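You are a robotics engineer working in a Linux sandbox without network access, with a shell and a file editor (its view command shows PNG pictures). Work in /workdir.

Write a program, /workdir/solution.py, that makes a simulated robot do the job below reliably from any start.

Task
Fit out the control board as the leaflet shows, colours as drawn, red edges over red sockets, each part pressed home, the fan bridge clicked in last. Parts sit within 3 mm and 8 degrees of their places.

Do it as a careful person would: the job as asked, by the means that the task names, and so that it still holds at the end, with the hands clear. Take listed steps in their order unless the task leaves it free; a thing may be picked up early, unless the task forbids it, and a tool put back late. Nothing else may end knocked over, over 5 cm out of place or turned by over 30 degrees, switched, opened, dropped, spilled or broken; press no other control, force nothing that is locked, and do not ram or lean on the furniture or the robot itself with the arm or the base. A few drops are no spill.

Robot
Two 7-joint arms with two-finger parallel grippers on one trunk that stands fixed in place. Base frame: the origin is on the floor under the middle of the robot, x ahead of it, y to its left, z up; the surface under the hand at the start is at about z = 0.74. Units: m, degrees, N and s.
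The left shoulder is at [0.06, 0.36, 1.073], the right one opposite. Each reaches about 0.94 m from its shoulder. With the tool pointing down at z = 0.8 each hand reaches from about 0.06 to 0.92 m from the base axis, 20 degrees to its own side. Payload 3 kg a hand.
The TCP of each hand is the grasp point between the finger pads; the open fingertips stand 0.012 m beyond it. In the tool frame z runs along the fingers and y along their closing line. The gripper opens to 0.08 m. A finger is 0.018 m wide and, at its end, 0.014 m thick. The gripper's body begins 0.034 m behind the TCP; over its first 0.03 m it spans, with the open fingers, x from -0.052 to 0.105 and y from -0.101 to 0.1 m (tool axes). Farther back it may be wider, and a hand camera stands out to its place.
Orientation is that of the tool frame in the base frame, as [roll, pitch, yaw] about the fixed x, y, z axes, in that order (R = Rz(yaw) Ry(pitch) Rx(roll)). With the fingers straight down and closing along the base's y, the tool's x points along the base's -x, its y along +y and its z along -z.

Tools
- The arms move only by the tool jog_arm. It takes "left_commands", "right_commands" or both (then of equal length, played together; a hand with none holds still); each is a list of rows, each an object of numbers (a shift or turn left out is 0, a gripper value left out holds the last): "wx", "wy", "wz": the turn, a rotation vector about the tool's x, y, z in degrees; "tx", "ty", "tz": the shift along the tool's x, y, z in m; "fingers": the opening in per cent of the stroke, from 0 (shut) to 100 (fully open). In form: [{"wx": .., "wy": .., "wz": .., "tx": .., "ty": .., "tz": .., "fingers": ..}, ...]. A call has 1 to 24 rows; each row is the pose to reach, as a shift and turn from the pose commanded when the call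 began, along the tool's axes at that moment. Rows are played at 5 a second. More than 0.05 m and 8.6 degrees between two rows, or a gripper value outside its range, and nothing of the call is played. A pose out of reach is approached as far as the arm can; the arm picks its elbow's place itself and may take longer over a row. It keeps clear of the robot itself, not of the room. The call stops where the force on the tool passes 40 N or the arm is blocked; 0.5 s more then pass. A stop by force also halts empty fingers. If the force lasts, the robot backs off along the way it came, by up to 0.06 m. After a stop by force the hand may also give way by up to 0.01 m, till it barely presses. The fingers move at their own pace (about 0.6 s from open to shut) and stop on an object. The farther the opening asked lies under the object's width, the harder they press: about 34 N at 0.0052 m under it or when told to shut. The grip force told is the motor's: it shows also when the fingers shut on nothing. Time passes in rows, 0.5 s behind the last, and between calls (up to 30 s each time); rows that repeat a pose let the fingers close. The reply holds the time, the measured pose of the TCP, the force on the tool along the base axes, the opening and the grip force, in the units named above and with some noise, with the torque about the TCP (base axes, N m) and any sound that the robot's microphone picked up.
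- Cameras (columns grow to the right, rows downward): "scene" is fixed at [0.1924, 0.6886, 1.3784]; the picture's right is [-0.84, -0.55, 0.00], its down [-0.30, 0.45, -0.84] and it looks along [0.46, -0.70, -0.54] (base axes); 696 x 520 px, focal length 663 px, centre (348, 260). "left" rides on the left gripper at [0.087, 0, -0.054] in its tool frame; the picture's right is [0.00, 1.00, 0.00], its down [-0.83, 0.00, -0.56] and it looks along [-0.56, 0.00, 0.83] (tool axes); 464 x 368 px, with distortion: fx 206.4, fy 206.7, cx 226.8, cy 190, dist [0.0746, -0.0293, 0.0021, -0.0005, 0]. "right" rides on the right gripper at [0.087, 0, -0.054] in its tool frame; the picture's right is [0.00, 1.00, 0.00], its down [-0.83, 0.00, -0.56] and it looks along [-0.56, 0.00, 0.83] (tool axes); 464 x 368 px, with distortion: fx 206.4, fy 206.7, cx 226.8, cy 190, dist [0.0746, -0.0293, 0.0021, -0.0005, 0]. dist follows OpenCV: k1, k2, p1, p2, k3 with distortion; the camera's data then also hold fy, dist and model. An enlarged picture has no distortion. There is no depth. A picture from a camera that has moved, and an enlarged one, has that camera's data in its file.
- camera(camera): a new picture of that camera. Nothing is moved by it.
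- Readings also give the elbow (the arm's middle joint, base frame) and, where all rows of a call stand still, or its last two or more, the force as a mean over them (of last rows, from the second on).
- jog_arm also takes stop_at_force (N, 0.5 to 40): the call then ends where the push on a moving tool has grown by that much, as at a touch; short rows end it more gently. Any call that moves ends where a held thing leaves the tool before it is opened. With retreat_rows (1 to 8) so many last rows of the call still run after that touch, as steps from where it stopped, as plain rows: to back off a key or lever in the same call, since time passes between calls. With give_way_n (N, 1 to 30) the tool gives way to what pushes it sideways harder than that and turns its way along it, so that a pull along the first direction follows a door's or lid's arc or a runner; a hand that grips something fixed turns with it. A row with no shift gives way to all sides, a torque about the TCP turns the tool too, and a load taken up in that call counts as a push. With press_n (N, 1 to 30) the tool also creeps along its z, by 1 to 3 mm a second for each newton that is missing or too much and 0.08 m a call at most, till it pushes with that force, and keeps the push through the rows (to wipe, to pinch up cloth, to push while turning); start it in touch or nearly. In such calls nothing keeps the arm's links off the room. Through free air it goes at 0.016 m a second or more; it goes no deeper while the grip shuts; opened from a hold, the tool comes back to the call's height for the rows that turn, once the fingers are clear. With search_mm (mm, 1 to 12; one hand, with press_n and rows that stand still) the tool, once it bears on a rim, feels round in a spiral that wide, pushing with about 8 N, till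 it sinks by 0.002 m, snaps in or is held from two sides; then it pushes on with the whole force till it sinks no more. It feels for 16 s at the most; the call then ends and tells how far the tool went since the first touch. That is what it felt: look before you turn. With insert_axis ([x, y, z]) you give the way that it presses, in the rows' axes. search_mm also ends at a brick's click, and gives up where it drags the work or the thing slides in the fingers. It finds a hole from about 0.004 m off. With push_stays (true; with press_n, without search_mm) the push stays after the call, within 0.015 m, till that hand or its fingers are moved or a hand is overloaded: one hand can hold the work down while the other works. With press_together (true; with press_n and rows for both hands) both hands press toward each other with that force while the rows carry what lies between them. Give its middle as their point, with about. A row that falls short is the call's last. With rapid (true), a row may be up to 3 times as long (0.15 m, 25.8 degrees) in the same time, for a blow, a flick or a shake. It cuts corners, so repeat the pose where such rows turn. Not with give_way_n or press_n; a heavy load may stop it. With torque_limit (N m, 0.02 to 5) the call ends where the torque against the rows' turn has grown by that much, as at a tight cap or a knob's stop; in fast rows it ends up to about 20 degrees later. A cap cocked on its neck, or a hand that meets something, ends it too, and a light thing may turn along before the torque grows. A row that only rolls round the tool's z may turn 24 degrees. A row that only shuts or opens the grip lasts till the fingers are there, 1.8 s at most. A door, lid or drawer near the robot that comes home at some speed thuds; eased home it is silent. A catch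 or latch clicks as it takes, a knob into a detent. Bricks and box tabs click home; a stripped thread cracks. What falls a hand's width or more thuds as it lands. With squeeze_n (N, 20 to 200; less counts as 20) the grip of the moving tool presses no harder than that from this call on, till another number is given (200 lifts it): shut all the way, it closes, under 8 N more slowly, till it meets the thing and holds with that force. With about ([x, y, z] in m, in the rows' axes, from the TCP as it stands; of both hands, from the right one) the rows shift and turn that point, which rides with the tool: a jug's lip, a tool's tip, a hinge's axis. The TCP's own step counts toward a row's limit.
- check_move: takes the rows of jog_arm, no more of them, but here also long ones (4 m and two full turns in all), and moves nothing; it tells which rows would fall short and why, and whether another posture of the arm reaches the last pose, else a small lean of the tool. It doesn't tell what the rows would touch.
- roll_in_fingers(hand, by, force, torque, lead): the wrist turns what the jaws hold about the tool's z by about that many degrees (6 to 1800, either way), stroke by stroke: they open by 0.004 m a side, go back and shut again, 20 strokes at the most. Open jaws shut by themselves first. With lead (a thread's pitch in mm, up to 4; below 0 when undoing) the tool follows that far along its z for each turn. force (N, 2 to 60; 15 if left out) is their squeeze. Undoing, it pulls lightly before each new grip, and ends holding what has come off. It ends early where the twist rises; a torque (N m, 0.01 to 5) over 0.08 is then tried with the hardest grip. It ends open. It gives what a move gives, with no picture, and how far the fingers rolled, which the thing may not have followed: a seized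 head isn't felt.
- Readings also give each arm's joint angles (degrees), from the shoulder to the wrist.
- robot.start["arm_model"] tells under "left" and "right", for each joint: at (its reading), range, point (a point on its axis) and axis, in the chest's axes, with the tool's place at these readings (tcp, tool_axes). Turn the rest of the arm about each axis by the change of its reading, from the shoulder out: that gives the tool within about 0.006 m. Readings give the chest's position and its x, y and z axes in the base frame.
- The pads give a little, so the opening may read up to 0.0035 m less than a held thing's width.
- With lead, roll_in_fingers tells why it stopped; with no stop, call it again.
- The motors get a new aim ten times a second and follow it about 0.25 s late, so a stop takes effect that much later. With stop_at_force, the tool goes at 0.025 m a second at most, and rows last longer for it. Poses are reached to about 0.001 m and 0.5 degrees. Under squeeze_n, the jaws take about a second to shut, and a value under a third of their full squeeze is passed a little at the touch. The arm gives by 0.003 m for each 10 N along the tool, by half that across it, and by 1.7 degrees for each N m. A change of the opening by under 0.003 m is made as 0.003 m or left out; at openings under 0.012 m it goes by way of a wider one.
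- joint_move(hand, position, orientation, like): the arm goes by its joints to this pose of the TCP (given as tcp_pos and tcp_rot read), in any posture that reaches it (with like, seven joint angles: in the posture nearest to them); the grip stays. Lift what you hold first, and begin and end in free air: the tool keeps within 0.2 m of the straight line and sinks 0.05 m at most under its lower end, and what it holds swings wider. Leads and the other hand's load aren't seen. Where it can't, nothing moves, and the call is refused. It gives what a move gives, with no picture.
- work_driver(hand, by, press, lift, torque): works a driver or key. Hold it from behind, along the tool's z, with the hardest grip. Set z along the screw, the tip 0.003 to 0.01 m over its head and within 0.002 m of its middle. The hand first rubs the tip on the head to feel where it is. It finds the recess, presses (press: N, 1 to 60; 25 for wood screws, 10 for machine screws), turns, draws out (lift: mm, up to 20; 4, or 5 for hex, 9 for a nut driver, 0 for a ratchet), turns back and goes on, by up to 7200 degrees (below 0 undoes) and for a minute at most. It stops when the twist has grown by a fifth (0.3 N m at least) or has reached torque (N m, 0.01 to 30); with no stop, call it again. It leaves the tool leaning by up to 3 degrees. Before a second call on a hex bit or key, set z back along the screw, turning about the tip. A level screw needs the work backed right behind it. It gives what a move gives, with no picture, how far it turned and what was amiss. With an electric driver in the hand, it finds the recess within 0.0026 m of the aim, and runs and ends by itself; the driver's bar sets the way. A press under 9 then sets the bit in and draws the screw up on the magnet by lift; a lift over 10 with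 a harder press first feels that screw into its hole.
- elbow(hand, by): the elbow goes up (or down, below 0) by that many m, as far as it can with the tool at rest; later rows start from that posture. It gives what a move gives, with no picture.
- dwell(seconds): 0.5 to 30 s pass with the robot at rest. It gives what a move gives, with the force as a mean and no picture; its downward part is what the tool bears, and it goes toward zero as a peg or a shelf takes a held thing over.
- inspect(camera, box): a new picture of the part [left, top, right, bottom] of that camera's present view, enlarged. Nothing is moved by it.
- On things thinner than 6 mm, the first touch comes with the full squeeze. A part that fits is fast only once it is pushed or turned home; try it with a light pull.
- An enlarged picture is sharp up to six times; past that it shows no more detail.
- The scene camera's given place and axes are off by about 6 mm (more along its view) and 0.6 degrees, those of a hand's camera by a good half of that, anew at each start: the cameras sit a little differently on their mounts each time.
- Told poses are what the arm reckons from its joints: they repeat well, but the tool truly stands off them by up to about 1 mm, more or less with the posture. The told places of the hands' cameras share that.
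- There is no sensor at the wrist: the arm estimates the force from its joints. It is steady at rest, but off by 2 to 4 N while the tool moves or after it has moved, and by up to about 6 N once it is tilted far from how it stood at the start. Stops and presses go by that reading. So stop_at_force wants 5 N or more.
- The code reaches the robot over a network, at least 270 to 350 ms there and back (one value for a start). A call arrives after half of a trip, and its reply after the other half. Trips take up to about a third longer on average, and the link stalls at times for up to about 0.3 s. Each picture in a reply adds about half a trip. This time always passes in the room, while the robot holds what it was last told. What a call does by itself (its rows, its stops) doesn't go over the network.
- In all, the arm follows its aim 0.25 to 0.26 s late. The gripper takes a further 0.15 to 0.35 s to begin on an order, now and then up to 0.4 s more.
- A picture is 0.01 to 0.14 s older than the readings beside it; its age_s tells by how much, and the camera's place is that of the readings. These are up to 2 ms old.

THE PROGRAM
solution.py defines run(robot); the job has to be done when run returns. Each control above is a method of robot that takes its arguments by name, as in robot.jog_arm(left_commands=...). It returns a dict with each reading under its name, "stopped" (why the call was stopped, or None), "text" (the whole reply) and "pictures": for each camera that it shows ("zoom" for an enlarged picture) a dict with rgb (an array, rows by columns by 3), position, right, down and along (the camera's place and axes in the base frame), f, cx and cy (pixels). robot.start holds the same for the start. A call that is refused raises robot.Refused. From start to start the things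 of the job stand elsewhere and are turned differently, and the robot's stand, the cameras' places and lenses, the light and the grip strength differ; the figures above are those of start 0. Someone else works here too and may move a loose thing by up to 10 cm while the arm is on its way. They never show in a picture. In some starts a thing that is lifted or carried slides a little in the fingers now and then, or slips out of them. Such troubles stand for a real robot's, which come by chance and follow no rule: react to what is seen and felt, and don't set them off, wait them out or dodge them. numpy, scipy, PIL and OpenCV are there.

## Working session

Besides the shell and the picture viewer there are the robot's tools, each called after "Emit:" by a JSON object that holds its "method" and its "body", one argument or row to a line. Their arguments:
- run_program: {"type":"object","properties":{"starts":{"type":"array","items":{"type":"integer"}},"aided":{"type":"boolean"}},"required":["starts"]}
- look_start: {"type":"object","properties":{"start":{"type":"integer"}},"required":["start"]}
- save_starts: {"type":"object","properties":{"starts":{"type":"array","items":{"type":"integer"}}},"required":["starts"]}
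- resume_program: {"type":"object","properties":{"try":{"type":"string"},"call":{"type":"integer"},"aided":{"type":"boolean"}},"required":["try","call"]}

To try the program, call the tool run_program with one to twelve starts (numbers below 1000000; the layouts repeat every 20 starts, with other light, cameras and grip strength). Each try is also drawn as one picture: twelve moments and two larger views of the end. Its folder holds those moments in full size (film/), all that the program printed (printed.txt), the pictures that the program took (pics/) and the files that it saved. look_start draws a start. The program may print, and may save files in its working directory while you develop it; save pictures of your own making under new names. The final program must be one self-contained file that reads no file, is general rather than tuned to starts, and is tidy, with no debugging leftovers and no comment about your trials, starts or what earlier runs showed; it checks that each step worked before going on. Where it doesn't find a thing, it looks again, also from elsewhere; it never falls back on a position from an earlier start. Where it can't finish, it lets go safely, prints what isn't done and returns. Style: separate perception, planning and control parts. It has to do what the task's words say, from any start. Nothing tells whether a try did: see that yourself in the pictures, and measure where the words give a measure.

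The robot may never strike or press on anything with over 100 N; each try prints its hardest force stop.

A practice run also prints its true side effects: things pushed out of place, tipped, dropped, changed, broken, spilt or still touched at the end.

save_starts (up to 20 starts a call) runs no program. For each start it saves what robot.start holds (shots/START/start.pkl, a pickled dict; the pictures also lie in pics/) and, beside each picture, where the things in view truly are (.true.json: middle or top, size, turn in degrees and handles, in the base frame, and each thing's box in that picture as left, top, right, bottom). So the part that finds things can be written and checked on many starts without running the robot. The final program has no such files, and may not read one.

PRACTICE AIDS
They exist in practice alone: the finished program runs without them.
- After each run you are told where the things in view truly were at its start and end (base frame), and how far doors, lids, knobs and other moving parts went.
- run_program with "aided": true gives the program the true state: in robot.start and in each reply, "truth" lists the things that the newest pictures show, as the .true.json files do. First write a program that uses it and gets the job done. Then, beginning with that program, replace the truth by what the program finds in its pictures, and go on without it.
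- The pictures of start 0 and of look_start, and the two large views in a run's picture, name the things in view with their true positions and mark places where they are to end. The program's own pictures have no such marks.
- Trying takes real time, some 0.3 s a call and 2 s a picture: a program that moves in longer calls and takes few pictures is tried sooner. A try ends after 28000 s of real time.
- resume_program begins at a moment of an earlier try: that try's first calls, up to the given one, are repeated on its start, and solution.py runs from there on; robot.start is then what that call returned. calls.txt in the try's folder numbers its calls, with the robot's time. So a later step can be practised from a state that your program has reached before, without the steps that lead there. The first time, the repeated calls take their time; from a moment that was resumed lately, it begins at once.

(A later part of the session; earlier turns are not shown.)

```bash
cd /workdir; cat src/26_layout.py src/30_scene.py src/32_eyes.py src/40_arm.py
```

```text
# ======================================================================================
# Perception: the cameras, the board, the leaflet, the holders and loose things
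# ======================================================================================

def lattice(x, y, z, step):
    """Points over a level rectangle; all in mm."""
    ticks = [np.linspace(low, high, int((high - low) / step) + 2) for low, high in (x, y)]
    return np.stack(np.meshgrid(*ticks, [z]), -1).reshape(-1, 3) * MM


def across_rim(width, depth, z, apart):
    """Pairs of points just inside and just outside the rim of a level rectangle; all in mm."""
    half = np.array([width, depth, 0]) * MM / 2
    points = lattice(about(0, width), about(0, depth), z, 12)
    outward = np.sign(points) * np.isclose(np.abs(points), half) * [1, 1, 0]
    rim = np.abs(outward).sum(1) == 1
    return [np.concatenate([points[rim] + sign * outward[rim] * gap * MM for gap in apart]) for sign in (-1, 1)]


def masked(view, image):
    """The image with no numbers where the view is blocked, and with a rim of the same."""
    return np.pad(np.where(view.open > 0, image, np.nan).astype(np.float32), 1, constant_values=np.nan)


def contrast(views, images, pairs, frames, most=1.0):
    """For each pose, by how much the images are higher at the first point of each pair than at the second."""
    total = np.zeros(len(frames))
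    for view, image in zip(views, images):
        inner, outer = (sample(masked(view, image), view.pixels(apply(frames, points)) + 1) for points in pairs)
        total += np.nan_to_num(np.clip((inner - outer) / most, -1, 1)).mean(1)
    return total / len(views)


def best_place(rate, around, spans, steps, levels=3):
    """The pose that rates highest when shifted along x, y, z and turned about z (degrees), and its rating."""
    spans, steps = np.array(spans, float), np.array(steps, float)
    for _ in range(levels):
        ticks = [np.arange(-round(span / step), round(span / step) + 1) * step for span, step in zip(spans, steps)]
        moves = np.stack(np.meshgrid(*ticks), -1).reshape(-1, 4)
        frames = np.tile(around, (len(moves), 1, 1))
        frames[:, :3, 3] += moves[:, :3]
        frames[:, :3, :3] = turn("z", moves[:, 3:]) @ around[:3, :3]
        ratings = np.concatenate([rate(frames[n:n + 4000]) for n in range(0, len(frames), 4000)])
        around, spans, steps = frames[ratings.argmax()], np.minimum(spans, steps), steps / 3
    return around, ratings.max()


def white_balance(view):
    """The gains that make the plain surfaces in a picture grey."""
    rgb = view.rgb.reshape(-1, 3)
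    plain = np.median(rgb[(rgb.min(1) > 0.68 * rgb.max(1)) & (rgb.max(1) > 0.25)], 0)
    return plain.mean() / plain


def calibrate_camera(views, openings, levels):
    """How a hand's camera sits off its given place, or None if its pads do not show.

    The views show the hand's own pads at these openings; levels are pairs of a view and the board's pose in it.
    """
    darkness = [-np.log(view.blurred(1.0).mean(2) + 0.05) for view in views]
    rims = [[], []]
    for y in (3, 5, 7):
        for (x, z), (dx, dz) in (((-8.7, -5.2), (-1, -1)), ((8.7, 10.05), (1, 1))):
            for gap in (0.7, 2):
                rims[0].append((x - dx * gap, y, z - dz * gap))
                rims[1].append((x + dx * gap, y, z + dz * gap))
    for z, gap in itertools.product((-2, 2, 6), (0.7, 2)):
        rims[0] += [(8.7, 9.46 - gap, z), (8.7, gap, z)]
        rims[1] += [(8.7, 9.46 + gap, z), (8.7, -gap, z)]

    def rate(frames):
        total = 0
        for view, dark, opening in zip(views, darkness, openings):
            pairs = [np.array(rim) * MM + [0, opening / 2, 0] for rim in rims]
            pairs = [np.concatenate([points, points * [1, -1, 1]]) for points in pairs]
            total += contrast([view], [dark], pairs, view.told @ frames @ inverse(MOUNT), 0.25)
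        return total

    rough, _ = best_place(rate, np.eye(4), (0.012, 0.012, 0.03, 0), (0.0015, 0.0015, 0.003, 1), 2)
    shapes = [pads(opening) for opening in openings]
    start = views[0].told @ rough @ inverse(MOUNT)

    def correction(tool):
        return inverse(MOUNT) @ inverse(tool) @ views[0].told

    def level(tool):
        tilts = [(view.told @ correction(tool) @ inverse(view.camera) @ board)[:2, 2] for view, board in levels]
        return np.r_[np.degrees(np.ravel(tilts)) / 0.05, np.degrees(step_of(correction(tool))[3:]) / 0.5]

    frame, _ = fit_shape(views, shapes, start, (6, 4, 3, 2, 2), level)
    if min(edge_support([view], shape, [frame])[0] for view, shape in zip(views, shapes)) < 0.45:
        return None
    return correction(frame)


def find_board(views, near=None):
    """The rough pose of the board, and how clearly it shows."""
    pairs = across_rim(200, 140, PCB_TOP, (4, 12))
    pairs[0] = np.concatenate([pairs[0], lattice((-85, 85), (-55, 55), PCB_TOP, 25)])
    pairs[1] = np.resize(pairs[1], pairs[0].shape)
    green = [view.colours[..., GREEN] for view in views]
    around, spans = (pose([0.6, 0, TABLE], turn("z", -90)), (0.3, 0.36, 0, 30)) if near is None else (
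        near, (0.03, 0.03, 0, 10))
    return best_place(lambda frames: contrast(views, green, pairs, frames), around, spans, (0.015, 0.015, 1, 10))


def find_leaflet(views, board):
    """The pose of the leaflet's card behind the board, and how well its print agrees (0 to 1)."""
    ink = np.array([[".+#".index(mark) for mark in line] for line in LEAFLET_PRINT], float)
    rows, columns = np.indices(ink.shape).reshape(2, -1)
    points = apply(LEAFLET_LEAN, np.column_stack([columns * 12 - 204, 254.3 - rows * 11.83, 0 * rows]) * MM)
    images = [masked(view, np.where(view.silhouette(board.shape, board.frame) < 0,
                                    -view.blurred(view.f / 100).mean(2), np.nan)) for view in views]

    def rate(frames):
        total = 0
        for view, image in zip(views, images):
            dark = sample(image, view.pixels(apply(frames, points)) + 1)
            shown = np.isfinite(dark)
            count = shown.sum(1, keepdims=True) + 1e-6
            a, b = (np.where(shown, v - np.where(shown, v, 0).sum(1, keepdims=True) / count, 0)
                    for v in (dark, ink.ravel()))
            total += (a * b).sum(1) / np.sqrt((a * a).sum(1) * (b * b).sum(1) + 1e-6) * np.sqrt(shown.mean(1))
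        return total / len(views)

    foot, agreement = best_place(rate, board.frame @ pose([0, 0.17, 0]), (0.12, 0.24, 0, 30), (0.012, 0.015, 1, 5))
    return foot @ LEAFLET_LEAN, agreement


def find_holder(views, around, span, degrees):
    """The pose of a grey holder, and how clearly it shows."""
    pairs = across_rim(160, 110, 4, (2.5, 7))
    darkness = [np.where(view.expected.any(2) | (view.colours[..., NONE] < 0.5), np.nan,
                         -np.log(view.blurred(1.0).mean(2) + 0.02)) for view in views]
    return best_place(lambda frames: contrast(views, darkness, pairs, frames, 0.08), around,
                      (span, span, 0, degrees), (0.008, 0.008, 1, 6))


@dataclass
class Sighting:
    """A patch on the table that nothing known accounts for: its length, and its areas by colour."""
    point: np.ndarray
    length: float
    areas: np.ndarray

    @property
    def vivid(self):
        return self.areas.sum() - self.areas[BLACK]


def standing_out(view):
    """Where a picture is vivid, or much darker than its surroundings."""
    value = view.rgb.max(2)
    small = cv2.resize((value * 200).astype(np.uint8), None, fx=0.2, fy=0.2, interpolation=cv2.INTER_AREA)
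    around = cv2.resize(cv2.medianBlur(small, 2 * int(view.f / 40) + 3), value.shape[::-1]) / 200
    marks = view.colours.copy()
    marks[..., [NONE, PALE]] = 0
    marks[..., BLACK] *= value < 0.45 * around
    return marks * view.open[..., None]


def sightings(view):
    fresh = standing_out(view) * (1 - view.expected)
    mask = cv2.morphologyEx((fresh.max(2) > 0.5).astype(np.uint8), cv2.MORPH_CLOSE, np.ones((3, 3), np.uint8))
    count, labels, stats, centres = cv2.connectedComponentsWithStats(mask)
    found = []
    for n in range(1, count):
        point = view.on_level(centres[n], TABLE + 0.012)
        pixel = apply(inverse(view.camera), point)[2] / view.f
        steep = angle_between(view.camera[:3, 3] - point, UP) < 62
        if steep and stats[n, 4] * pixel ** 2 > 30e-6 and stats[n, 2:4].max() * pixel < 0.22:
            points = view.on_level(np.argwhere(labels == n)[:, ::-1], TABLE + 0.012)
            point = np.average(points, 0, apply(inverse(view.camera), points)[:, 2] ** 3)
            found.append(Sighting(point, stats[n, 2:4].max() * pixel, fresh[labels == n].sum(0) * pixel ** 2))
    return found


# ======================================================================================
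# Perception: what is known of the table
# ======================================================================================

@dataclass(eq=False)
class Thing:
    shape: Shape
    frame: np.ndarray
    kind: Kind = None

    @property
    def middle(self):
        return apply(self.frame, self.shape.centre)


def part_at(kind, frame):
    return Thing(kind.shape, frame, kind)


def gripper_at(tool, opening):
    return [Thing(fingers(opening), tool), Thing(PALM, tool)]


@dataclass
class Scene:
    board: Thing = None
    leaflet: Thing = None
    holders: list = field(default_factory=list)
    loose: list = field(default_factory=list)
    seated: list = field(default_factory=list)

    def things(self, without=None):
        known = [self.board, self.leaflet] + self.holders + self.loose + self.seated
        return [thing for thing in known if thing is not None and thing is not without]

    def obstacles(self, without=None):
        if self.board is None:
            return [Thing(TABLE_TOP, pose([0, 0, TABLE]))]
        return [Thing(shape, pose([*self.board.frame[:2, 3], TABLE])) for shape in (TABLE_TOP, WALLS)] + [
            Thing(CAPACITORS, self.board.frame)] + self.things(without)

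    def socket(self, number):
        """The frame of a part that sits in this socket."""
        name, x, y = BOARD_SOCKETS[number]
        return self.board.frame @ pose(np.array([x, y, PCB_TOP + SOCKET_HEIGHT[name]]) * MM)

    def on_table(self, point):
        x, y = (point - self.board.frame[:3, 3])[:2]
        return -0.24 < x < 0.36 and -0.56 < y < 0.53

    def on_board(self, point):
        return bool((np.abs(apply(inverse(self.board.frame), point)[:2]) < [0.1, 0.07]).all())


class Eyes:
    """Turns the pictures of the hands' cameras into poses; it never moves the robot."""

    def __init__(self, body, scene):
        self.body, self.scene = body, scene
        self.corrections = dict.fromkeys(HANDS, np.eye(4))
        self.balances = dict.fromkeys(HANDS, np.ones(3))
        self.finders = {kind: Finder(kind.shape) for kind in set(STEPS)}

    def plain(self, hand, point=None, size=None):
        """The camera's whole picture, or one of about this size round a point."""
        picture = self.body.picture(hand, point, size, self.corrections[hand])
        return View(picture, self.corrections[hand], self.balances[hand])

    def look(self, hand, point=None, size=None, known=()):
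        """A picture in which the grippers and the known things are noted."""
        view = self.plain(hand, point, size)
        for shape in (fingers(self.body.width(hand)), Shape(PALM.boxes[:2])):
            view.block(shape, self.body.tool(hand))
        for thing in gripper_at(self.body.tool(OTHER[hand]), self.body.width(OTHER[hand])):
            view.block(thing.shape, thing.frame)
        self.note(view, known)
        return view

    def note(self, view, things):
        coarse = view.f < 300
        for thing in things:
            if thing is self.scene.leaflet:
                view.expect(thing.shape, thing.frame, 10 * MM, True)
            elif thing in self.scene.holders:
                view.expect(Shape([np.r_[piece[:7], BLACK] for piece in thing.shape.boxes]), thing.frame, 4 * MM, False)
            else:
                view.expect(thing.shape, thing.frame, 2.5 * MM, coarse or thing.kind is not None)

    def place_leaflet(self, views):
        if views:
            frame, agreement = find_leaflet(views, self.scene.board)
            if agreement > 0.45 or self.scene.leaflet is None:
                self.scene.leaflet = Thing(LEAFLET, frame)

    def place_holders(self, named_views):
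        self.scene.holders = []
        for side in HANDS:
            views = [copy.copy(view) for view in named_views.get(side, [])]
            for view in views:
                view.expected, view.hidden_by = view.expected.copy(), []
                self.note(view, [self.scene.board, self.scene.leaflet])
            if views:
                frame, clearness = find_holder(views, self.scene.board.frame @ pose([-0.25 * SIDE[side], -0.02, 0]), 0.16, 42)
                if clearness > 0.4:
                    self.scene.holders.append(Thing(holder_shape(side), frame))

    def fit_board(self, views, reaches):
        """The board's pose as these views have it, or None where it does not show clearly."""
        board = self.scene.board
        hold = held_near(board.frame, np.array([4, 4, 2]) * MM, np.array([0.1, 0.1, 1]))
        frame, seen = fit_shape(views, board.shape, board.frame, reaches, hold)
        return frame if edge_support(views, board.shape, seen)[0] > 0.55 else None

    def read_board(self, view):
        """The socket for each step of the leaflet, going by the colours on the board."""
        def share(number, colour, points):
            pixels = view.pixels(points, self.scene.socket(number))
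            return sample(view.colours[..., colour], pixels[None]).mean()

        numbers = {name: [n for n, socket in enumerate(BOARD_SOCKETS) if socket[0] == name] for name in SOCKET_HEIGHT}
        patch, rim = lattice((-2, 2), (-8, 8), -SOCKET_HEIGHT["driver"], 2), lattice((-9, 9), (-2, 2), 0, 2)
        numbers["driver"].sort(key=lambda n: share(n, GOLD, patch) > 0.3)
        numbers["fuse"].sort(key=lambda n: share(n, RED, rim) - share(n, GOLD, rim))
        colours = [GOLD, RED] if numbers["fuse"][0] < numbers["fuse"][1] else [RED, GOLD]
        self.scene.board.shape = board_shape(colours)
        return [n for name in SOCKET_HEIGHT for n in numbers[name]]

    def confirm(self, kind, view, frame, shift, degrees):
        """A part's pose near the one expected, or None if the view does not bear one out."""
        match = self.finders[kind].near(view, frame, held_near(frame, np.asarray(shift), degrees))
        return match if match.good else None

    def in_hand(self, kind, view, tool, expected, own=True):
        """The pose of a part between the fingers, also where it has slid or turned there, or None.

        The view is that of the hand's own camera, or else that of the other hand, which places it less exactly.
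        """
        def hold(frame):
            return held_near(frame, np.array([1.2, 0.6, 1.2] if own else [2, 2, 2]) * MM, np.array([1.5, 3, 1.5]), tool)

        def moved(x, z, by=0):
            return tool @ pose(np.array([x, 0, z]) * MM, turn("y", by)) @ inverse(tool) @ expected

        finder = self.finders[kind]
        best = finder.near(view, expected, hold(expected), 2 if own else 4)
        if best.support < 0.8:
            down = unit(-tool[2, [0, 2]] + [0, 0.3])
            slid = [finder.near(view, moved(*down * by), hold(moved(*down * by)), 1) for by in (4, 8)]
            best = max([best] + slid, key=lambda match: match.score + 0.015 * (match is best))
        if best.support < 0.7:
            frames = [moved(x, z, by) for x, z in ((0, 0), (5, 0), (-5, 0), (0, 5), (0, -5)) for by in (0, -15, 15, -35, 35)]
            rivals = [finder.refine([view], frame, (20, 14, 9, 6, 4, 3, 2), hold(frame)) for frame in frames]
            rival = max(rivals + [finder.search([view], apply(expected, kind.shape.centre))], key=lambda match: match.score)
            if rival.score > best.score + 0.03 and rival.support > max(best.support + 0.25, 0.6):
                best = rival
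        return best if best.good else None

    def identify(self, views, near, kinds):
        """The part that two close views show about at this place, or None."""
        rays, areas = [], 0
        for view in views:
            patches = patches_toward(view, near, 0.07 if kinds == [BRIDGE] else 0.018)
            if patches:
                middle = np.average([patch.point for patch in patches], 0, [patch.areas.sum() for patch in patches])
                rays.append((view.camera[:3, 3], unit(middle - view.camera[:3, 3])))
                areas = areas + sum(patch.areas for patch in patches)
        if len(rays) < len(views):
            return None
        across = [np.eye(3) - np.outer(along, along) for _, along in rays]
        prior = np.diag([0.02, 0.02, 5 if kinds == [BRIDGE] else 0.02])
        middle = np.linalg.solve(sum(across) + prior, sum(a @ eye for a, (eye, _) in zip(across, rays)) + prior @ near)
        found = [(self.finders[kind].search(views, middle, TABLE), kind) for kind in kinds if areas[kind.colour] > 20e-6]
        found = [(match.score * kind.shape.radius, match, kind) for match, kind in found
                 if match.good and match.support > max(0.5, 1.12 - match.colour)]
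        if not found:
            return None
        _, match, kind = max(found, key=lambda entry: entry[0])
        return part_at(kind, settled(kind, match.frame))


def in_place(frame, seat):
    return distance(frame[:3, 3], seat[:3, 3]) < 2.6 * MM and angle_of(inverse(seat) @ frame) < 7


def settled(kind, frame):
    """A measured pose, put right on the table where it all but touches it."""
    above = apply(frame, kind.shape.corners)[:, 2].min() - TABLE
    return shifted(frame, -above * UP) if above < 1.8 * MM else frame


def patches_toward(view, point, within):
    """The sightings that lie about on the line of sight to a point."""
    eye = view.camera[:3, 3]
    return [patch for patch in sightings(view)
            if np.linalg.norm(np.cross(patch.point - eye, unit(point - eye))) < within]


def still_there(views, part):
    """False if the views show bare table where the part lay."""
    shares = []
    for view in views:
        mask = (view.silhouette(part.shape, part.frame) >= 0) & (view.open > 0)
        if mask.sum() > 30:
            shares.append(standing_out(view).max(2)[mask].mean())
    return max(shares, default=1) > 0.12


# ======================================================================================
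# Planning: the arms
# ======================================================================================

class Arm:
    """Kinematics of one arm; joint angles are in radians, one row for each posture."""

    EASY = np.radians([0, 0, 0, 120, 0, 65, -20])
    STIFFNESS = np.array([0.6, 0.15, 1.2, 0.1, 0.25, 0.1, 0.02])
    RADII = np.array([0.075] * 3 + [0.07, 0.06, 0.06, 0.06, 0.065] * 2 + [0.05, 0.055, 0.055])

    def __init__(self, model, chest):
        self.zero = np.radians(model["at"])
        self.low, self.high = np.radians(model["range"]).T
        self.points = apply(chest, model["point"])
        self.axes = unit(model["axis"]) @ chest[:3, :3].T
        self.tool = chest @ pose(model["tcp"], np.transpose(model["tool_axes"]))
        self.cross = np.cross(np.eye(3)[None], self.axes[:, None])

    def forward(self, angles):
        """The tool's poses, and the points and axes of all joints."""
        change = np.atleast_2d(angles) - self.zero
        link = np.tile(np.eye(4), (len(change), 1, 1))
        step = link.copy()
        points, directions = np.zeros((2, len(change), 7, 3))
        for j, cross in enumerate(self.cross):
            points[:, j] = link[:, :3, :3] @ self.points[j] + link[:, :3, 3]
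            directions[:, j] = link[:, :3, :3] @ self.axes[j]
            by = change[:, j, None, None]
            step[:, :3, :3] = np.eye(3) + np.sin(by) * cross + (1 - np.cos(by)) * (cross @ cross)
            step[:, :3, 3] = self.points[j] - step[:, :3, :3] @ self.points[j]
            link = link @ step
        return link @ self.tool, points, directions

    def strain(self, angles):
        """How awkward postures are: far from the easy one, or near the end of a joint's range."""
        spare = np.minimum(angles - self.low, self.high - angles)
        return (self.STIFFNESS * (angles - self.EASY) ** 2 + 12 * np.maximum(0.45 - spare, 0) ** 2).sum(-1)

    def solve(self, targets, seeds, rounds=30, ease=0.5):
        """Postures for the target poses, begun at the seeds, and whether each one gets there."""
        angles = np.array(seeds, float)
        for n in range(rounds + 1):
            tools, points, directions = self.forward(angles)
            spin = Rotation.from_matrix(targets[:, :3, :3] @ tools[:, :3, :3].transpose(0, 2, 1)).as_rotvec()
            error = np.concatenate([targets[:, :3, 3] - tools[:, :3, 3], 0.3 * spin], 1)
            if n == rounds:
                break
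            lever = np.cross(directions, tools[:, None, :3, 3] - points)
            jacobian = np.concatenate([lever, 0.3 * directions], 2).transpose(0, 2, 1)
            slope = self.STIFFNESS * (angles - self.EASY)
            slope += 12 * (np.maximum(0.45 - self.high + angles, 0) - np.maximum(0.45 - angles + self.low, 0))
            drift = np.clip(-slope * ease, -0.15, 0.15) * (n < rounds - 6)
            wanted = error - np.einsum("nij,nj->ni", jacobian, drift)
            push = np.linalg.solve(jacobian @ jacobian.transpose(0, 2, 1) + 2e-4 * np.eye(6), wanted[..., None])
            step = drift + np.einsum("nij,ni->nj", jacobian, push[..., 0])
            step *= np.minimum(1, 0.5 / (np.abs(step).max(1, keepdims=True) + 1e-9))
            angles = np.clip(angles + step, self.low + 0.08, self.high - 0.08)
        return angles, np.linalg.norm(error, axis=1) < 1.5 * MM

    def postures(self, targets):
        """Several postures for each target pose, and their strains (endless where they fall short)."""
        seeds = np.tile(self.EASY, (6, 1))
        seeds[:, [4, 6]] = np.radians(list(itertools.product((-45, 45), (-150, -45, 60))))
        angles, reached = self.solve(np.repeat(targets, len(seeds), 0), np.tile(seeds, (len(targets), 1)))
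        strains = np.where(reached, self.strain(angles), np.inf)
        return angles.reshape(len(targets), -1, 7), strains.reshape(len(targets), -1)

    def follow(self, posture, target):
        """The posture for a pose near to that of a known posture, or None."""
        angles, reached = self.solve(target[None], posture[None], 14, 0.1)
        return angles[0] if reached[0] else None

    def spheres(self, angles):
        """The middles of the spheres that hold the links, for each posture; RADII gives their sizes."""
        tools, points, directions = self.forward(angles)
        shoulder, upper, elbow, wrist, flange = (points[:, j] for j in (1, 2, 3, 5, 6))
        middles = [shoulder + (upper - shoulder) * share for share in (0.3, 0.65, 1)]
        for sign in (-1, 1):
            middles += [elbow + (wrist - elbow) * share + sign * 0.05 * directions[:, 3 if share < 0.3 else 5]
                        for share in (0, 0.25, 0.5, 0.75, 1)]
        middles += [flange - tools[:, :3, 2] * back for back in (0.02, 0.07, 0.12)]
        return np.stack(middles, 1)
```

```bash
cd /workdir; cat src/42_room.py src/44_plan.py
```

```text
# ======================================================================================
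# Planning: room to move
# ======================================================================================

def clearance(things, points, radii=0.0, enough=0.03):
    """For each row of spheres, the least distance to any of the things, up to enough."""
    radii = np.broadcast_to(radii, points.shape[1])
    least = np.full(len(points), enough)
    if len(points) == 0:
        return least
    low, high = points.min(0) - radii[:, None] - enough, points.max(0) + radii[:, None] + enough
    for thing in things:
        corners = apply(thing.frame, thing.shape.corners)
        some = np.flatnonzero(((high > corners.min(0)) & (low < corners.max(0))).all(1))
        if len(some):
            local = apply(inverse(thing.frame), points[:, some])
            outside = np.maximum(np.abs(local - thing.shape.centre) - (thing.shape.high - thing.shape.centre), 0)
            rows, columns = np.nonzero(np.linalg.norm(outside, axis=2) - radii[some] < least[:, None])
            np.minimum.at(least, rows, thing.shape.gap(local[rows, columns]) - radii[some][columns])
    return least


def finger_skin(boxes, spacing):
    """Points on the shut fingers, and the way that each moves as they open."""
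    points = [Shape([piece]).skin(spacing) for piece in boxes]
    sides = np.repeat(np.sign(boxes[:, 1]), [len(some) for some in points])
    return np.concatenate(points), np.outer(sides, [0, 0.5, 0])


PALM_SKIN = PALM.skin(13 * MM)
FINGER_SKIN, TIP_SKIN = finger_skin(fingers(0).boxes, 4.5 * MM), finger_skin(fingers(0).boxes[::3], 6.2 * MM)


def finger_clearance(things, tools, openings, skin=FINGER_SKIN, enough=5 * MM):
    return clearance(things, apply(tools, skin[0] + skin[1] * np.reshape(openings, (-1, 1, 1))), 0, enough)


def gripper_clearance(things, tools, openings, enough=5 * MM):
    """For each pose of a gripper, its distance from the things; the palm is kept farther off than the fingers."""
    return np.minimum(finger_clearance(things, tools, openings, enough=enough),
                      clearance(things, apply(tools, PALM_SKIN), 3 * MM, enough))


def comfort(gap):
    """The worth of a gap: nothing is lost where it is wide, and all where it is too tight."""
    return np.where(gap < 1.2 * MM, -np.inf, -0.8 * ramp(gap, 4.5 * MM, 1.2 * MM) ** 2)


# ======================================================================================
# Planning: grips
# ======================================================================================

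@dataclass(eq=False)
class Grip:
    """The tool's pose in the frame of a part, the width between the pads there, and how good the hold is."""
    tool: np.ndarray
    width: float
    merit: float = 0.0

    @property
    def opening(self):
        return float(opening_for(self.width))


def opening_for(width):
    return np.maximum(width + 7 * MM, 14 * MM)


def on_pad(x, z):
    return (np.abs(x) < 7.6 * MM) & (z > -4 * MM) & (z < 11 * MM)


def grips_across(kind, hold, axis):
    """All ways to close the fingers square on two faces of one box of a part."""
    middle, half = hold[:3], hold[3:6]
    ticks = [[0] if k == axis else np.arange(-h + 0.4 * MM, h, 0.8 * MM) for k, h in enumerate(half)]
    face = np.stack(np.meshgrid(*ticks), -1).reshape(-1, 3)
    skin = kind.shape.skin(1.5 * MM) - middle
    wider = skin[np.abs(skin[:, axis]) > half[axis] + 0.7 * MM]
    places = np.stack(np.meshgrid(np.arange(-12, 13, 2), [0], np.arange(-26, 11, 1.5)), -1).reshape(-1, 3) * MM
    closing = np.eye(3)[axis]
    for degrees in range(0, 360, 15):
        rotation = axes(closing, np.roll(closing, 1)) @ turn("y", degrees)
        area = 0.64 * on_pad(*((face @ rotation)[:, k] - places[:, k, None] for k in (0, 2))).sum(1)
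        x, z = ((wider @ rotation)[:, k] - places[:, k, None] for k in (0, 2))
        in_the_way = ((np.abs(x) < 10.8 * MM) & (z < FINGERTIP + 2 * MM)).any(1)
        too_deep = (skin @ rotation)[:, 2].min() - places[:, 2] < -28 * MM
        for n in np.flatnonzero((area > 8) & ~in_the_way & ~too_deep):
            tool = pose(middle + rotation @ places[n], rotation)
            off_centre = abs((tool[:3, 3] - kind.shape.centre) @ rotation[:, 0])
            yield tool, 2 * half[axis], np.sqrt(min(area[n], 120) / 120) - 12 * off_centre


@functools.cache
def square_grips(kind):
    """Tool poses, widths and merits of all grips that lie flat on a part."""
    found = [grip for hold in kind.holds for axis in range(3) if 2 * hold[3 + axis] < STROKE - 12 * MM
             for grip in grips_across(kind, hold, axis)]
    return tuple(map(np.array, zip(*found)))


def rough_grips(part):
    """The same for grips from about above that need not lie flat; none of them bears on a pin or a blade."""
    solid = Shape(part.shape.boxes[part.shape.half.min(1) > 0.5 * MM])
    skin, found = part.shape.skin(part.shape.radius / 12), []
    firm, skin = solid.gap(skin) < 0.1 * MM, skin - part.shape.centre
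    for yaw, tilt, lean in itertools.product(range(0, 180, 10), (0, -15, 15, -30, 30), (0, -8, 8, -16, 16, -24, 24)):
        rotation = part.frame[:3, :3].T @ turn("z", yaw) @ DOWN @ turn("yx", (tilt, lean))
        askew = np.degrees(np.arccos(min(np.abs(rotation[:, 1]).max(), 1)))
        x, y, z = (skin @ rotation).T
        for aside, back in itertools.product(np.array([0, -3, 3]) * MM, np.arange(2, 16, 3) * MM) if askew < 36 else ():
            between = (np.abs(x - aside) < 9.5 * MM) & (z + back < FINGERTIP + MM)
            touched = on_pad(x - aside, z + back) & firm
            if touched.sum() < 20:
                continue
            low, high = y[between].min(), y[between].max()
            missed = max(y[touched].min() - low, high - y[touched].max())
            if missed < 2 * MM and high - low < STROKE - 12 * MM:
                tool = pose(part.shape.centre + rotation @ [aside, (low + high) / 2, -back], rotation)
                found.append((tool, high - low, 0.6 - (askew / 30) ** 2 - 40 * (back + abs(aside)) - 200 * missed))
    return tuple(map(np.array, zip(*found)))


def best_of_each(keys, scores):
    """The numbers of the best among those with like keys, the best first."""
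    order = np.argsort(-scores)[:np.isfinite(scores).sum()]
    if len(order) == 0:
        return order
    return order[np.sort(np.unique(np.rint(keys[order]).astype(int), axis=0, return_index=True)[1])]


def turn_keys(tools):
    return 20 * np.reshape(tools[:, :3, :3], (len(tools), 9))


def lean_of(tools):
    """How far tools point away from straight down, in degrees."""
    return np.degrees(np.arccos(np.clip(-tools[..., 2, 2], -1, 1)))


def seen_from(frame, things):
    return [Thing(thing.shape, inverse(frame) @ thing.frame) for thing in things]


def clear_grips(grips, rate, things):
    """The best grips of each orientation and depth that keep clear of things given in the part's frame.

    rate(tools) gives what each pose is worth besides its hold and its room.
    """
    tools, widths, merits = grips
    merits = merits + rate(tools)
    tools, widths, merits = (values[np.isfinite(merits)] for values in (tools, widths, merits))
    depths = (tools[:, :3, 3] * tools[:, :3, 2]).sum(1)
    chosen = best_of_each(np.column_stack([turn_keys(tools), depths / (2.2 * MM), widths / (4 * MM)]),
                          merits + comfort(finger_clearance(things, tools, opening_for(widths), TIP_SKIN)))
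    tools = np.concatenate([tools[chosen], tools[chosen] @ HALF_TURN])
    widths, merits = np.tile(widths[chosen], 2), np.tile(merits[chosen], 2)
    merits = merits + comfort(np.minimum(finger_clearance(things, tools, widths),
                                         gripper_clearance(things, tools, opening_for(widths))))
    return [Grip(tools[n], widths[n], merits[n]) for n in np.argsort(-merits) if np.isfinite(merits[n])]


def unlike(grips, scores=None):
    """The best grip of each orientation, the best first."""
    scores = np.array([grip.merit for grip in grips] if scores is None else scores)
    return best_of_each(turn_keys(np.reshape([grip.tool for grip in grips], (-1, 4, 4))), scores)


# ======================================================================================
# Planning: picks, hand-overs and routes
# ======================================================================================

HOVER = 0.07
STRAIN_COST = 0.12
LEG = np.radians(90)


@dataclass
class Stance:
    """A pose of a hand, with the postures there and at HOVER behind it."""
    hand: str
    tool: np.ndarray
    posture: np.ndarray
    hover: np.ndarray
    strain: float


@dataclass
class Meeting:
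    """Where one hand shows a part and the other takes it from its top."""
    giver: Stance
    taker: Stance
    top: Grip
    merit: float


@dataclass
class Pick:
    stance: Stance
    grip: Grip
    merit: float


def upright_worth(limit, cost):
    """Rates tool poses in a part's frame by how straight they come down on its top."""
    return lambda tools: np.where(lean_of(tools) < limit, -cost * lean_of(tools) / 15, -np.inf)


def from_above(tools):
    """Rates tool poses by how straight they come down on the table."""
    return np.where(lean_of(tools) < 58, -0.25 * (lean_of(tools) / 45) ** 2, -np.inf)


class Planner:
    def __init__(self, arms, scene):
        self.arms, self.scene = arms, scene
        self.failed = []
        self.rests = {hand: self.stances(hand, [pose([0.36, SIDE[hand] * 0.4, 1.03], DOWN)], [])[0].posture
                      for hand in HANDS}
        self.resting = {hand: self.limbs(hand, self.rests[hand]) for hand in HANDS}

    def stances(self, hand, tools, things):
        """For each pose, the easiest stance whose links keep clear of the things, or None.

        A pose near one at which something has failed counts as a hard one.
        """
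        arm, tools = self.arms[hand], np.array(tools)
        angles, strains = arm.postures(tools)
        gaps = clearance(things, arm.spheres(angles.reshape(-1, 7)), arm.RADII).reshape(strains.shape)
        strains = np.where(gaps > 5 * MM, strains + 2 * ramp(gaps, 0.03, 0), np.inf)
        for failed in self.failed:
            strains[np.abs((tools - failed)[:, :3] * [1, 1, 1, 10]).max((1, 2)) < 0.3] += 5
        rows, best = np.arange(len(tools)), strains.argmin(1)
        hovers, reached = arm.solve(backed(tools, HOVER), angles[rows, best], 14, 0.1)
        reached &= np.isfinite(strains[rows, best]) & (clearance(things, arm.spheres(hovers), arm.RADII) > 5 * MM)
        return [Stance(hand, tools[n], angles[n, best[n]], hovers[n], strains[n, best[n]]) if reached[n] else None
                for n in rows]

    def seats(self, kind, socket):
        frame = self.scene.socket(socket)
        return [frame, frame @ HALF_TURN] if kind.either_way else [frame]

    def seating(self, hand, kind, grip, socket):
        """The easiest stance that sets a part held like this into its socket, or None."""
        if lean_of(grip.tool) > 34 or abs(grip.tool[2, 1]) > 0.2:
            return None
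        things = self.scene.obstacles()
        tools = np.array([seat @ grip.tool for seat in self.seats(kind, socket)])
        tools = tools[gripper_clearance(things, tools, grip.width + 3 * MM) > 0.3 * MM]
        found = [stance for stance in self.stances(hand, tools, things) if stance] if len(tools) else []
        return min(found, key=lambda stance: stance.strain, default=None)

    def tops(self, kind, socket):
        """The grips straight from above with which a part can be seated."""
        def rate(tools):
            off_centre = np.abs(((tools[:, :3, 3] - kind.shape.centre) * tools[:, :3, 0]).sum(1))
            return np.where(off_centre < 1.1 * MM, upright_worth(1, 0)(tools), -np.inf)
        found = clear_grips(square_grips(kind), rate, seen_from(self.scene.socket(socket), self.scene.obstacles()))
        return [grip for grip in found if grip.merit > found[0].merit - 0.5]

    def meeting(self, hand, grip, top):
        """The easiest place and orientation for passing a part to the other hand, or None."""
        giving, taking = grip.tool[:3, 2], top.tool[:3, 2]
        own = axes(giving + taking + 1e-3 * top.tool[:3, 0], giving - taking)
        across = axes(-UP, [0, -SIDE[hand], 0])
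        turns = [turn("zx", (yaw, pitch)) @ across @ turn("z", roll) @ own.T for roll in range(0, 360, 30)
                 for yaw, pitch in ((0, 0), (25, 0), (-25, 0), (0, 20), (0, -20))]
        things, found = self.scene.obstacles(), []
        for x, y, height in ((-0.18, 0, 0.11), (-0.17, -0.04, 0.13), (-0.17, -0.07, 0.2), (-0.05, -0.1, 0.27)):
            place = apply(self.scene.board.frame, [x, y, height])
            frames = np.array([pose(place, rotation) for rotation in turns])
            for held, back in ((grip, 0), (grip, HOVER), (top, 0), (top, HOVER)):
                frames = frames[gripper_clearance(things, backed(frames @ held.tool, back), STROKE, 0.03) > 0.025]
            if len(frames):
                pairs = zip(self.stances(hand, frames @ grip.tool, things),
                            self.stances(OTHER[hand], frames @ top.tool, things))
                found += [Meeting(giver, taker, top, -STRAIN_COST * (giver.strain + taker.strain) - height)
                          for giver, taker in pairs if giver and taker]
            if any(meeting.merit > -0.7 for meeting in found):
                break
        return max(found, key=lambda meeting: meeting.merit, default=None)

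    def handover(self, hand, kind, grip, socket):
        """The best way to pass a part that is held like this on to the other hand, or None."""
        tops, found = self.tops(kind, socket), []
        if not tops:
            return None
        tools, widths = np.array([top.tool for top in tops]), np.array([top.width for top in tops])
        giver = gripper_at(grip.tool, grip.width)[:1] + gripper_at(grip.tool, grip.opening)
        gaps = np.minimum(finger_clearance(giver, tools, widths), gripper_clearance(giver, tools, opening_for(widths)))
        scores = np.array([top.merit for top in tops]) + comfort(gaps + 0.8 * MM)
        for n in unlike(tops, scores):
            if found and scores[n] < max(merit for merit, _ in found) + 0.4:
                break
            seating = self.seating(OTHER[hand], kind, tops[n], socket)
            meeting = seating and self.meeting(hand, grip, tops[n])
            if meeting:
                found.append((scores[n] + meeting.merit - STRAIN_COST * seating.strain, meeting))
        return max(found, key=lambda pair: pair[0], default=(0, None))[1]

    def picks(self, part, grips):
        """The best of the grips that a hand can reach, the best first."""
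        things, found = self.scene.obstacles(part), []
        grips = [grips[n] for n in unlike(grips)[:20]]
        for hand in HANDS if grips else ():
            stances = self.stances(hand, [part.frame @ grip.tool for grip in grips], things + self.resting[OTHER[hand]])
            found += [Pick(stance, grip, grip.merit - STRAIN_COST * stance.strain)
                      for stance, grip in zip(stances, grips) if stance]
        return sorted(found, key=lambda pick: -pick.merit)

    def direct_pick(self, part, socket):
        """The best pick after which the same hand can seat the part, or None."""
        things, found = self.scene.obstacles(part), []
        for seat in self.seats(part.kind, socket):
            grips = clear_grips(square_grips(part.kind),
                                lambda tools: from_above(part.frame @ tools) + upright_worth(31, 0.15)(tools),
                                seen_from(part.frame, things) + seen_from(seat, things))
            for pick in self.picks(part, grips)[:6]:
                seating = self.seating(pick.stance.hand, part.kind, pick.grip, socket)
                if seating:
                    found.append(Pick(pick.stance, pick.grip, pick.merit - STRAIN_COST * seating.strain))
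        return max(found, key=lambda pick: pick.merit, default=None)

    def passing_pick(self, part, socket):
        """The best pick after which the other hand can take the part over, or None."""
        around, grips = seen_from(part.frame, self.scene.obstacles(part)), []
        for top in self.tops(part.kind, socket):
            def rate(tools):
                apart = tools[:, :3, 2] @ top.tool[:3, 2] < 0.1
                return np.where(apart, top.merit - 1, -np.inf) + from_above(part.frame @ tools)
            taker = gripper_at(top.tool, top.width)[:1] + gripper_at(top.tool, top.opening)
            grips += clear_grips(square_grips(part.kind), rate, around + taker)
        for pick in self.picks(part, grips)[:5]:
            if self.handover(pick.stance.hand, part.kind, pick.grip, socket):
                return pick
        return None

    def any_pick(self, part):
        """The best pick that merely lifts the part, or None."""
        around = seen_from(part.frame, self.scene.obstacles(part))
        grips = [grip for some in (square_grips(part.kind), rough_grips(part)) if some
                 for grip in clear_grips(some, lambda tools: from_above(part.frame @ tools), around)]
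        return next(iter(self.picks(part, grips)), None)

    def pick(self, part, socket):
        """A pick that leads on to the socket if there is a good one, else one to move the part to a better place."""
        found = None
        for plan, worth in ((self.direct_pick, 0.3), (self.passing_pick, 0), (lambda *_: self.any_pick(part), -1)):
            if found is None or found.merit < worth + 0.5:
                pick = plan(part, socket)
                if pick and (found is None or pick.merit + worth > found.merit):
                    found = Pick(pick.stance, pick.grip, pick.merit + worth)
        return found

    def free_spots(self):
        """Places on the table with room all round, the best first."""
        spots = apply(self.scene.board.frame, lattice((-400, 400), (-130, 70), 10, 20))
        room = clearance(self.scene.things(), spots[:, None], enough=0.075)
        room = np.minimum(room, clearance([self.scene.leaflet], spots[:, None], enough=0.15) / 2)
        worth = room - 0.04 * np.linalg.norm(spots - apply(self.scene.board.frame, [0, -0.01, 0]), axis=1)
        return spots[best_of_each(spots / 0.06, worth)]

    def putting_down(self, hand, kind, grip):
        """The stance that lays a held part on a free spot, upright if it can be, or None."""
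        things, ways = self.scene.obstacles(), kind.shape.ways_down()
        downs = [unit(way + share * unit(grip.tool[:3, 2] - way)) for way in ways for share in (0, 0.3)]
        costs = [angle_between(down, grip.tool[:3, 2]) + 25 * (n % 2) - 45 * (down[2] < -0.99) + 60 * abs(
            down @ grip.tool[:3, 1]) for n, down in enumerate(downs)]
        for down in (downs[n] for n in np.argsort(costs)[:5]):
            level = DOWN @ axes(grip.tool[:3, 1], down).T
            height = -(kind.shape.corners @ level.T)[:, 2].min()
            rest = pose([*-(level @ kind.shape.centre)[:2], height], level)
            frames = np.array([pose([*spot[:2], TABLE], turn("z", yaw)) @ rest
                               for spot in self.free_spots()[:12] for yaw in (0, 90, 180, 270)])
            gaps = np.minimum(gripper_clearance(things, frames @ grip.tool, grip.opening + 6 * MM),
                              clearance(self.scene.things(), apply(frames, kind.shape.skin(6 * MM)), 15 * MM))
            clear = np.flatnonzero(gaps > 0.8 * MM)
            stances = self.stances(hand, frames[clear] @ grip.tool, things) if len(clear) else []
            found = [(stance.strain + 0.05 * n, stance) for n, stance in zip(clear, stances) if stance]
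            if found:
                return min(found, key=lambda pair: pair[0])[1]
        return None

    def viewpoints(self, hand, point, ways):
        """Postures whose camera has a free sight of a point, with their yaws; ways are (yaw, tilt, distance)."""
        things = self.scene.obstacles()
        cameras = np.array([pose(point, turn("yz", (tilt, yaw)) @ DOWN @ MOUNT[:3, :3]) @ pose([0, 0, -away])
                            for yaw, tilt, away in ways])
        tools = cameras @ inverse(MOUNT)
        sight = point + unit(cameras[:, None, :3, 3] - point) * np.arange(0.03, 0.15, 0.006)[:, None]
        free = (gripper_clearance(things, tools, STROKE, 0.03) > 0.02) & (clearance(things, sight) > 2 * MM)
        return [(stance.posture, way[0]) for stance, way, clear in zip(self.stances(hand, tools, things), ways, free)
                if stance and clear]

    def limbs(self, hand, posture, opening=STROKE):
        """An arm as things to keep clear of."""
        arm = self.arms[hand]
        links = [np.r_[middle, [0.85 * radius] * 3, 0, NONE] for middle, radius in zip(arm.spheres(posture)[0], arm.RADII)]
        return [Thing(Shape(links), np.eye(4))] + gripper_at(arm.forward(posture)[0][0], opening)

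    def gaps(self, hand, postures, opening, load, things):
        """For each posture, how far the arm, its gripper and its load are from the things."""
        arm = self.arms[hand]
        tools = arm.forward(postures)[0]
        gaps = np.minimum(gripper_clearance(things, tools, opening, 0.03), clearance(things, arm.spheres(postures), arm.RADII))
        if load is None:
            return gaps
        return np.minimum(gaps, clearance(things, apply(tools @ inverse(load.grip.tool), load.kind.shape.skin(8 * MM))))

    def beneath(self, goal, start, load):
        """The posture, if any, that holds a load low under a stance, leaning as it does at the start."""
        arm = self.arms[goal.hand]
        now = arm.forward(start)[0][0]
        for height in (0.05, 0.07, 0.09) if lean_of(now) < 65 else ():
            tools = np.array([pose([*goal.tool[:2, 3], TABLE + height], turn("z", yaw) @ now[:3, :3])
                              for yaw in range(-120, 121, 20)])
            postures, reached = arm.solve(tools, np.tile(start, (len(tools), 1)))
            reached &= self.gaps(goal.hand, postures, load.grip.width, load, self.scene.obstacles()) > 0.02
            if reached.any():
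                return [min(postures[reached], key=lambda posture: distance(posture, start) + distance(posture, goal.posture))]
        return []

    def level_way(self, hand, start, goal, height, nearest, farthest):
        """Stops that take the tool along a straight line, raised to a height and kept between two values of x."""
        arm = self.arms[hand]
        ends = arm.forward([start, goal])[0][:, :3, 3]
        count = int(max(np.abs(goal - start).max() / (0.8 * LEG), distance(*ends) / 0.18)) + 2
        seeds, line = np.linspace(start, goal, count), np.linspace(*ends, count)
        tools = arm.forward(seeds)[0]
        tools[:, :3, 3] = np.clip(line, [nearest, -1, TABLE + height], [farthest, 1, 2])
        postures, reached = arm.solve(tools, seeds, 20, 0.1)
        reached[[0, -1]] &= np.linalg.norm(tools[[0, -1], :3, 3] - ends, axis=1) > 0.01
        return list(postures[reached])

    def routes(self, hand, start, goal, opening, load, others):
        """Lists of postures that lead from start to goal well clear of everything.

        A load goes low over the table and away from its edge, so that it stays within reach if it falls.
        """
        arm, things = self.arms[hand], self.scene.obstacles() + others
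        ends, places = self.gaps(hand, np.array([start, goal]), opening, load, things), arm.forward([start, goal])[0][:, :3, 3]
        middle = self.scene.board.frame[0, 3] if self.scene.board else 0.6
        ways = [(height, middle - 0.1 if load else 0, middle + out)
                for height in ((0.05, 0.07, 0.09, 0.12, 0.15) if load else ()) + (0.2, 0.28, 0.36) for out in (1, 0, -0.1)]
        for stops in itertools.chain([] if load else [[]], (self.level_way(hand, start, goal, *way) for way in ways),
                                     [[self.rests[hand]]]):
            legs = list(zip([start] + stops, stops + [goal]))
            path = np.concatenate([np.linspace(a, b, int(np.abs(b - a).max() / 0.07) + 6) for a, b in legs])
            allowed = ends - 3 * MM + 0.12 * np.linalg.norm(arm.forward(path)[0][:, None, :3, 3] - places, axis=2)
            if (self.gaps(hand, path, opening, load, things) >= np.minimum(allowed.min(1), 0.022)).all():
                yield [stop for a, b in legs for stop in np.linspace(a, b, int(np.abs(b - a).max() / LEG) + 2)[1:]]
```

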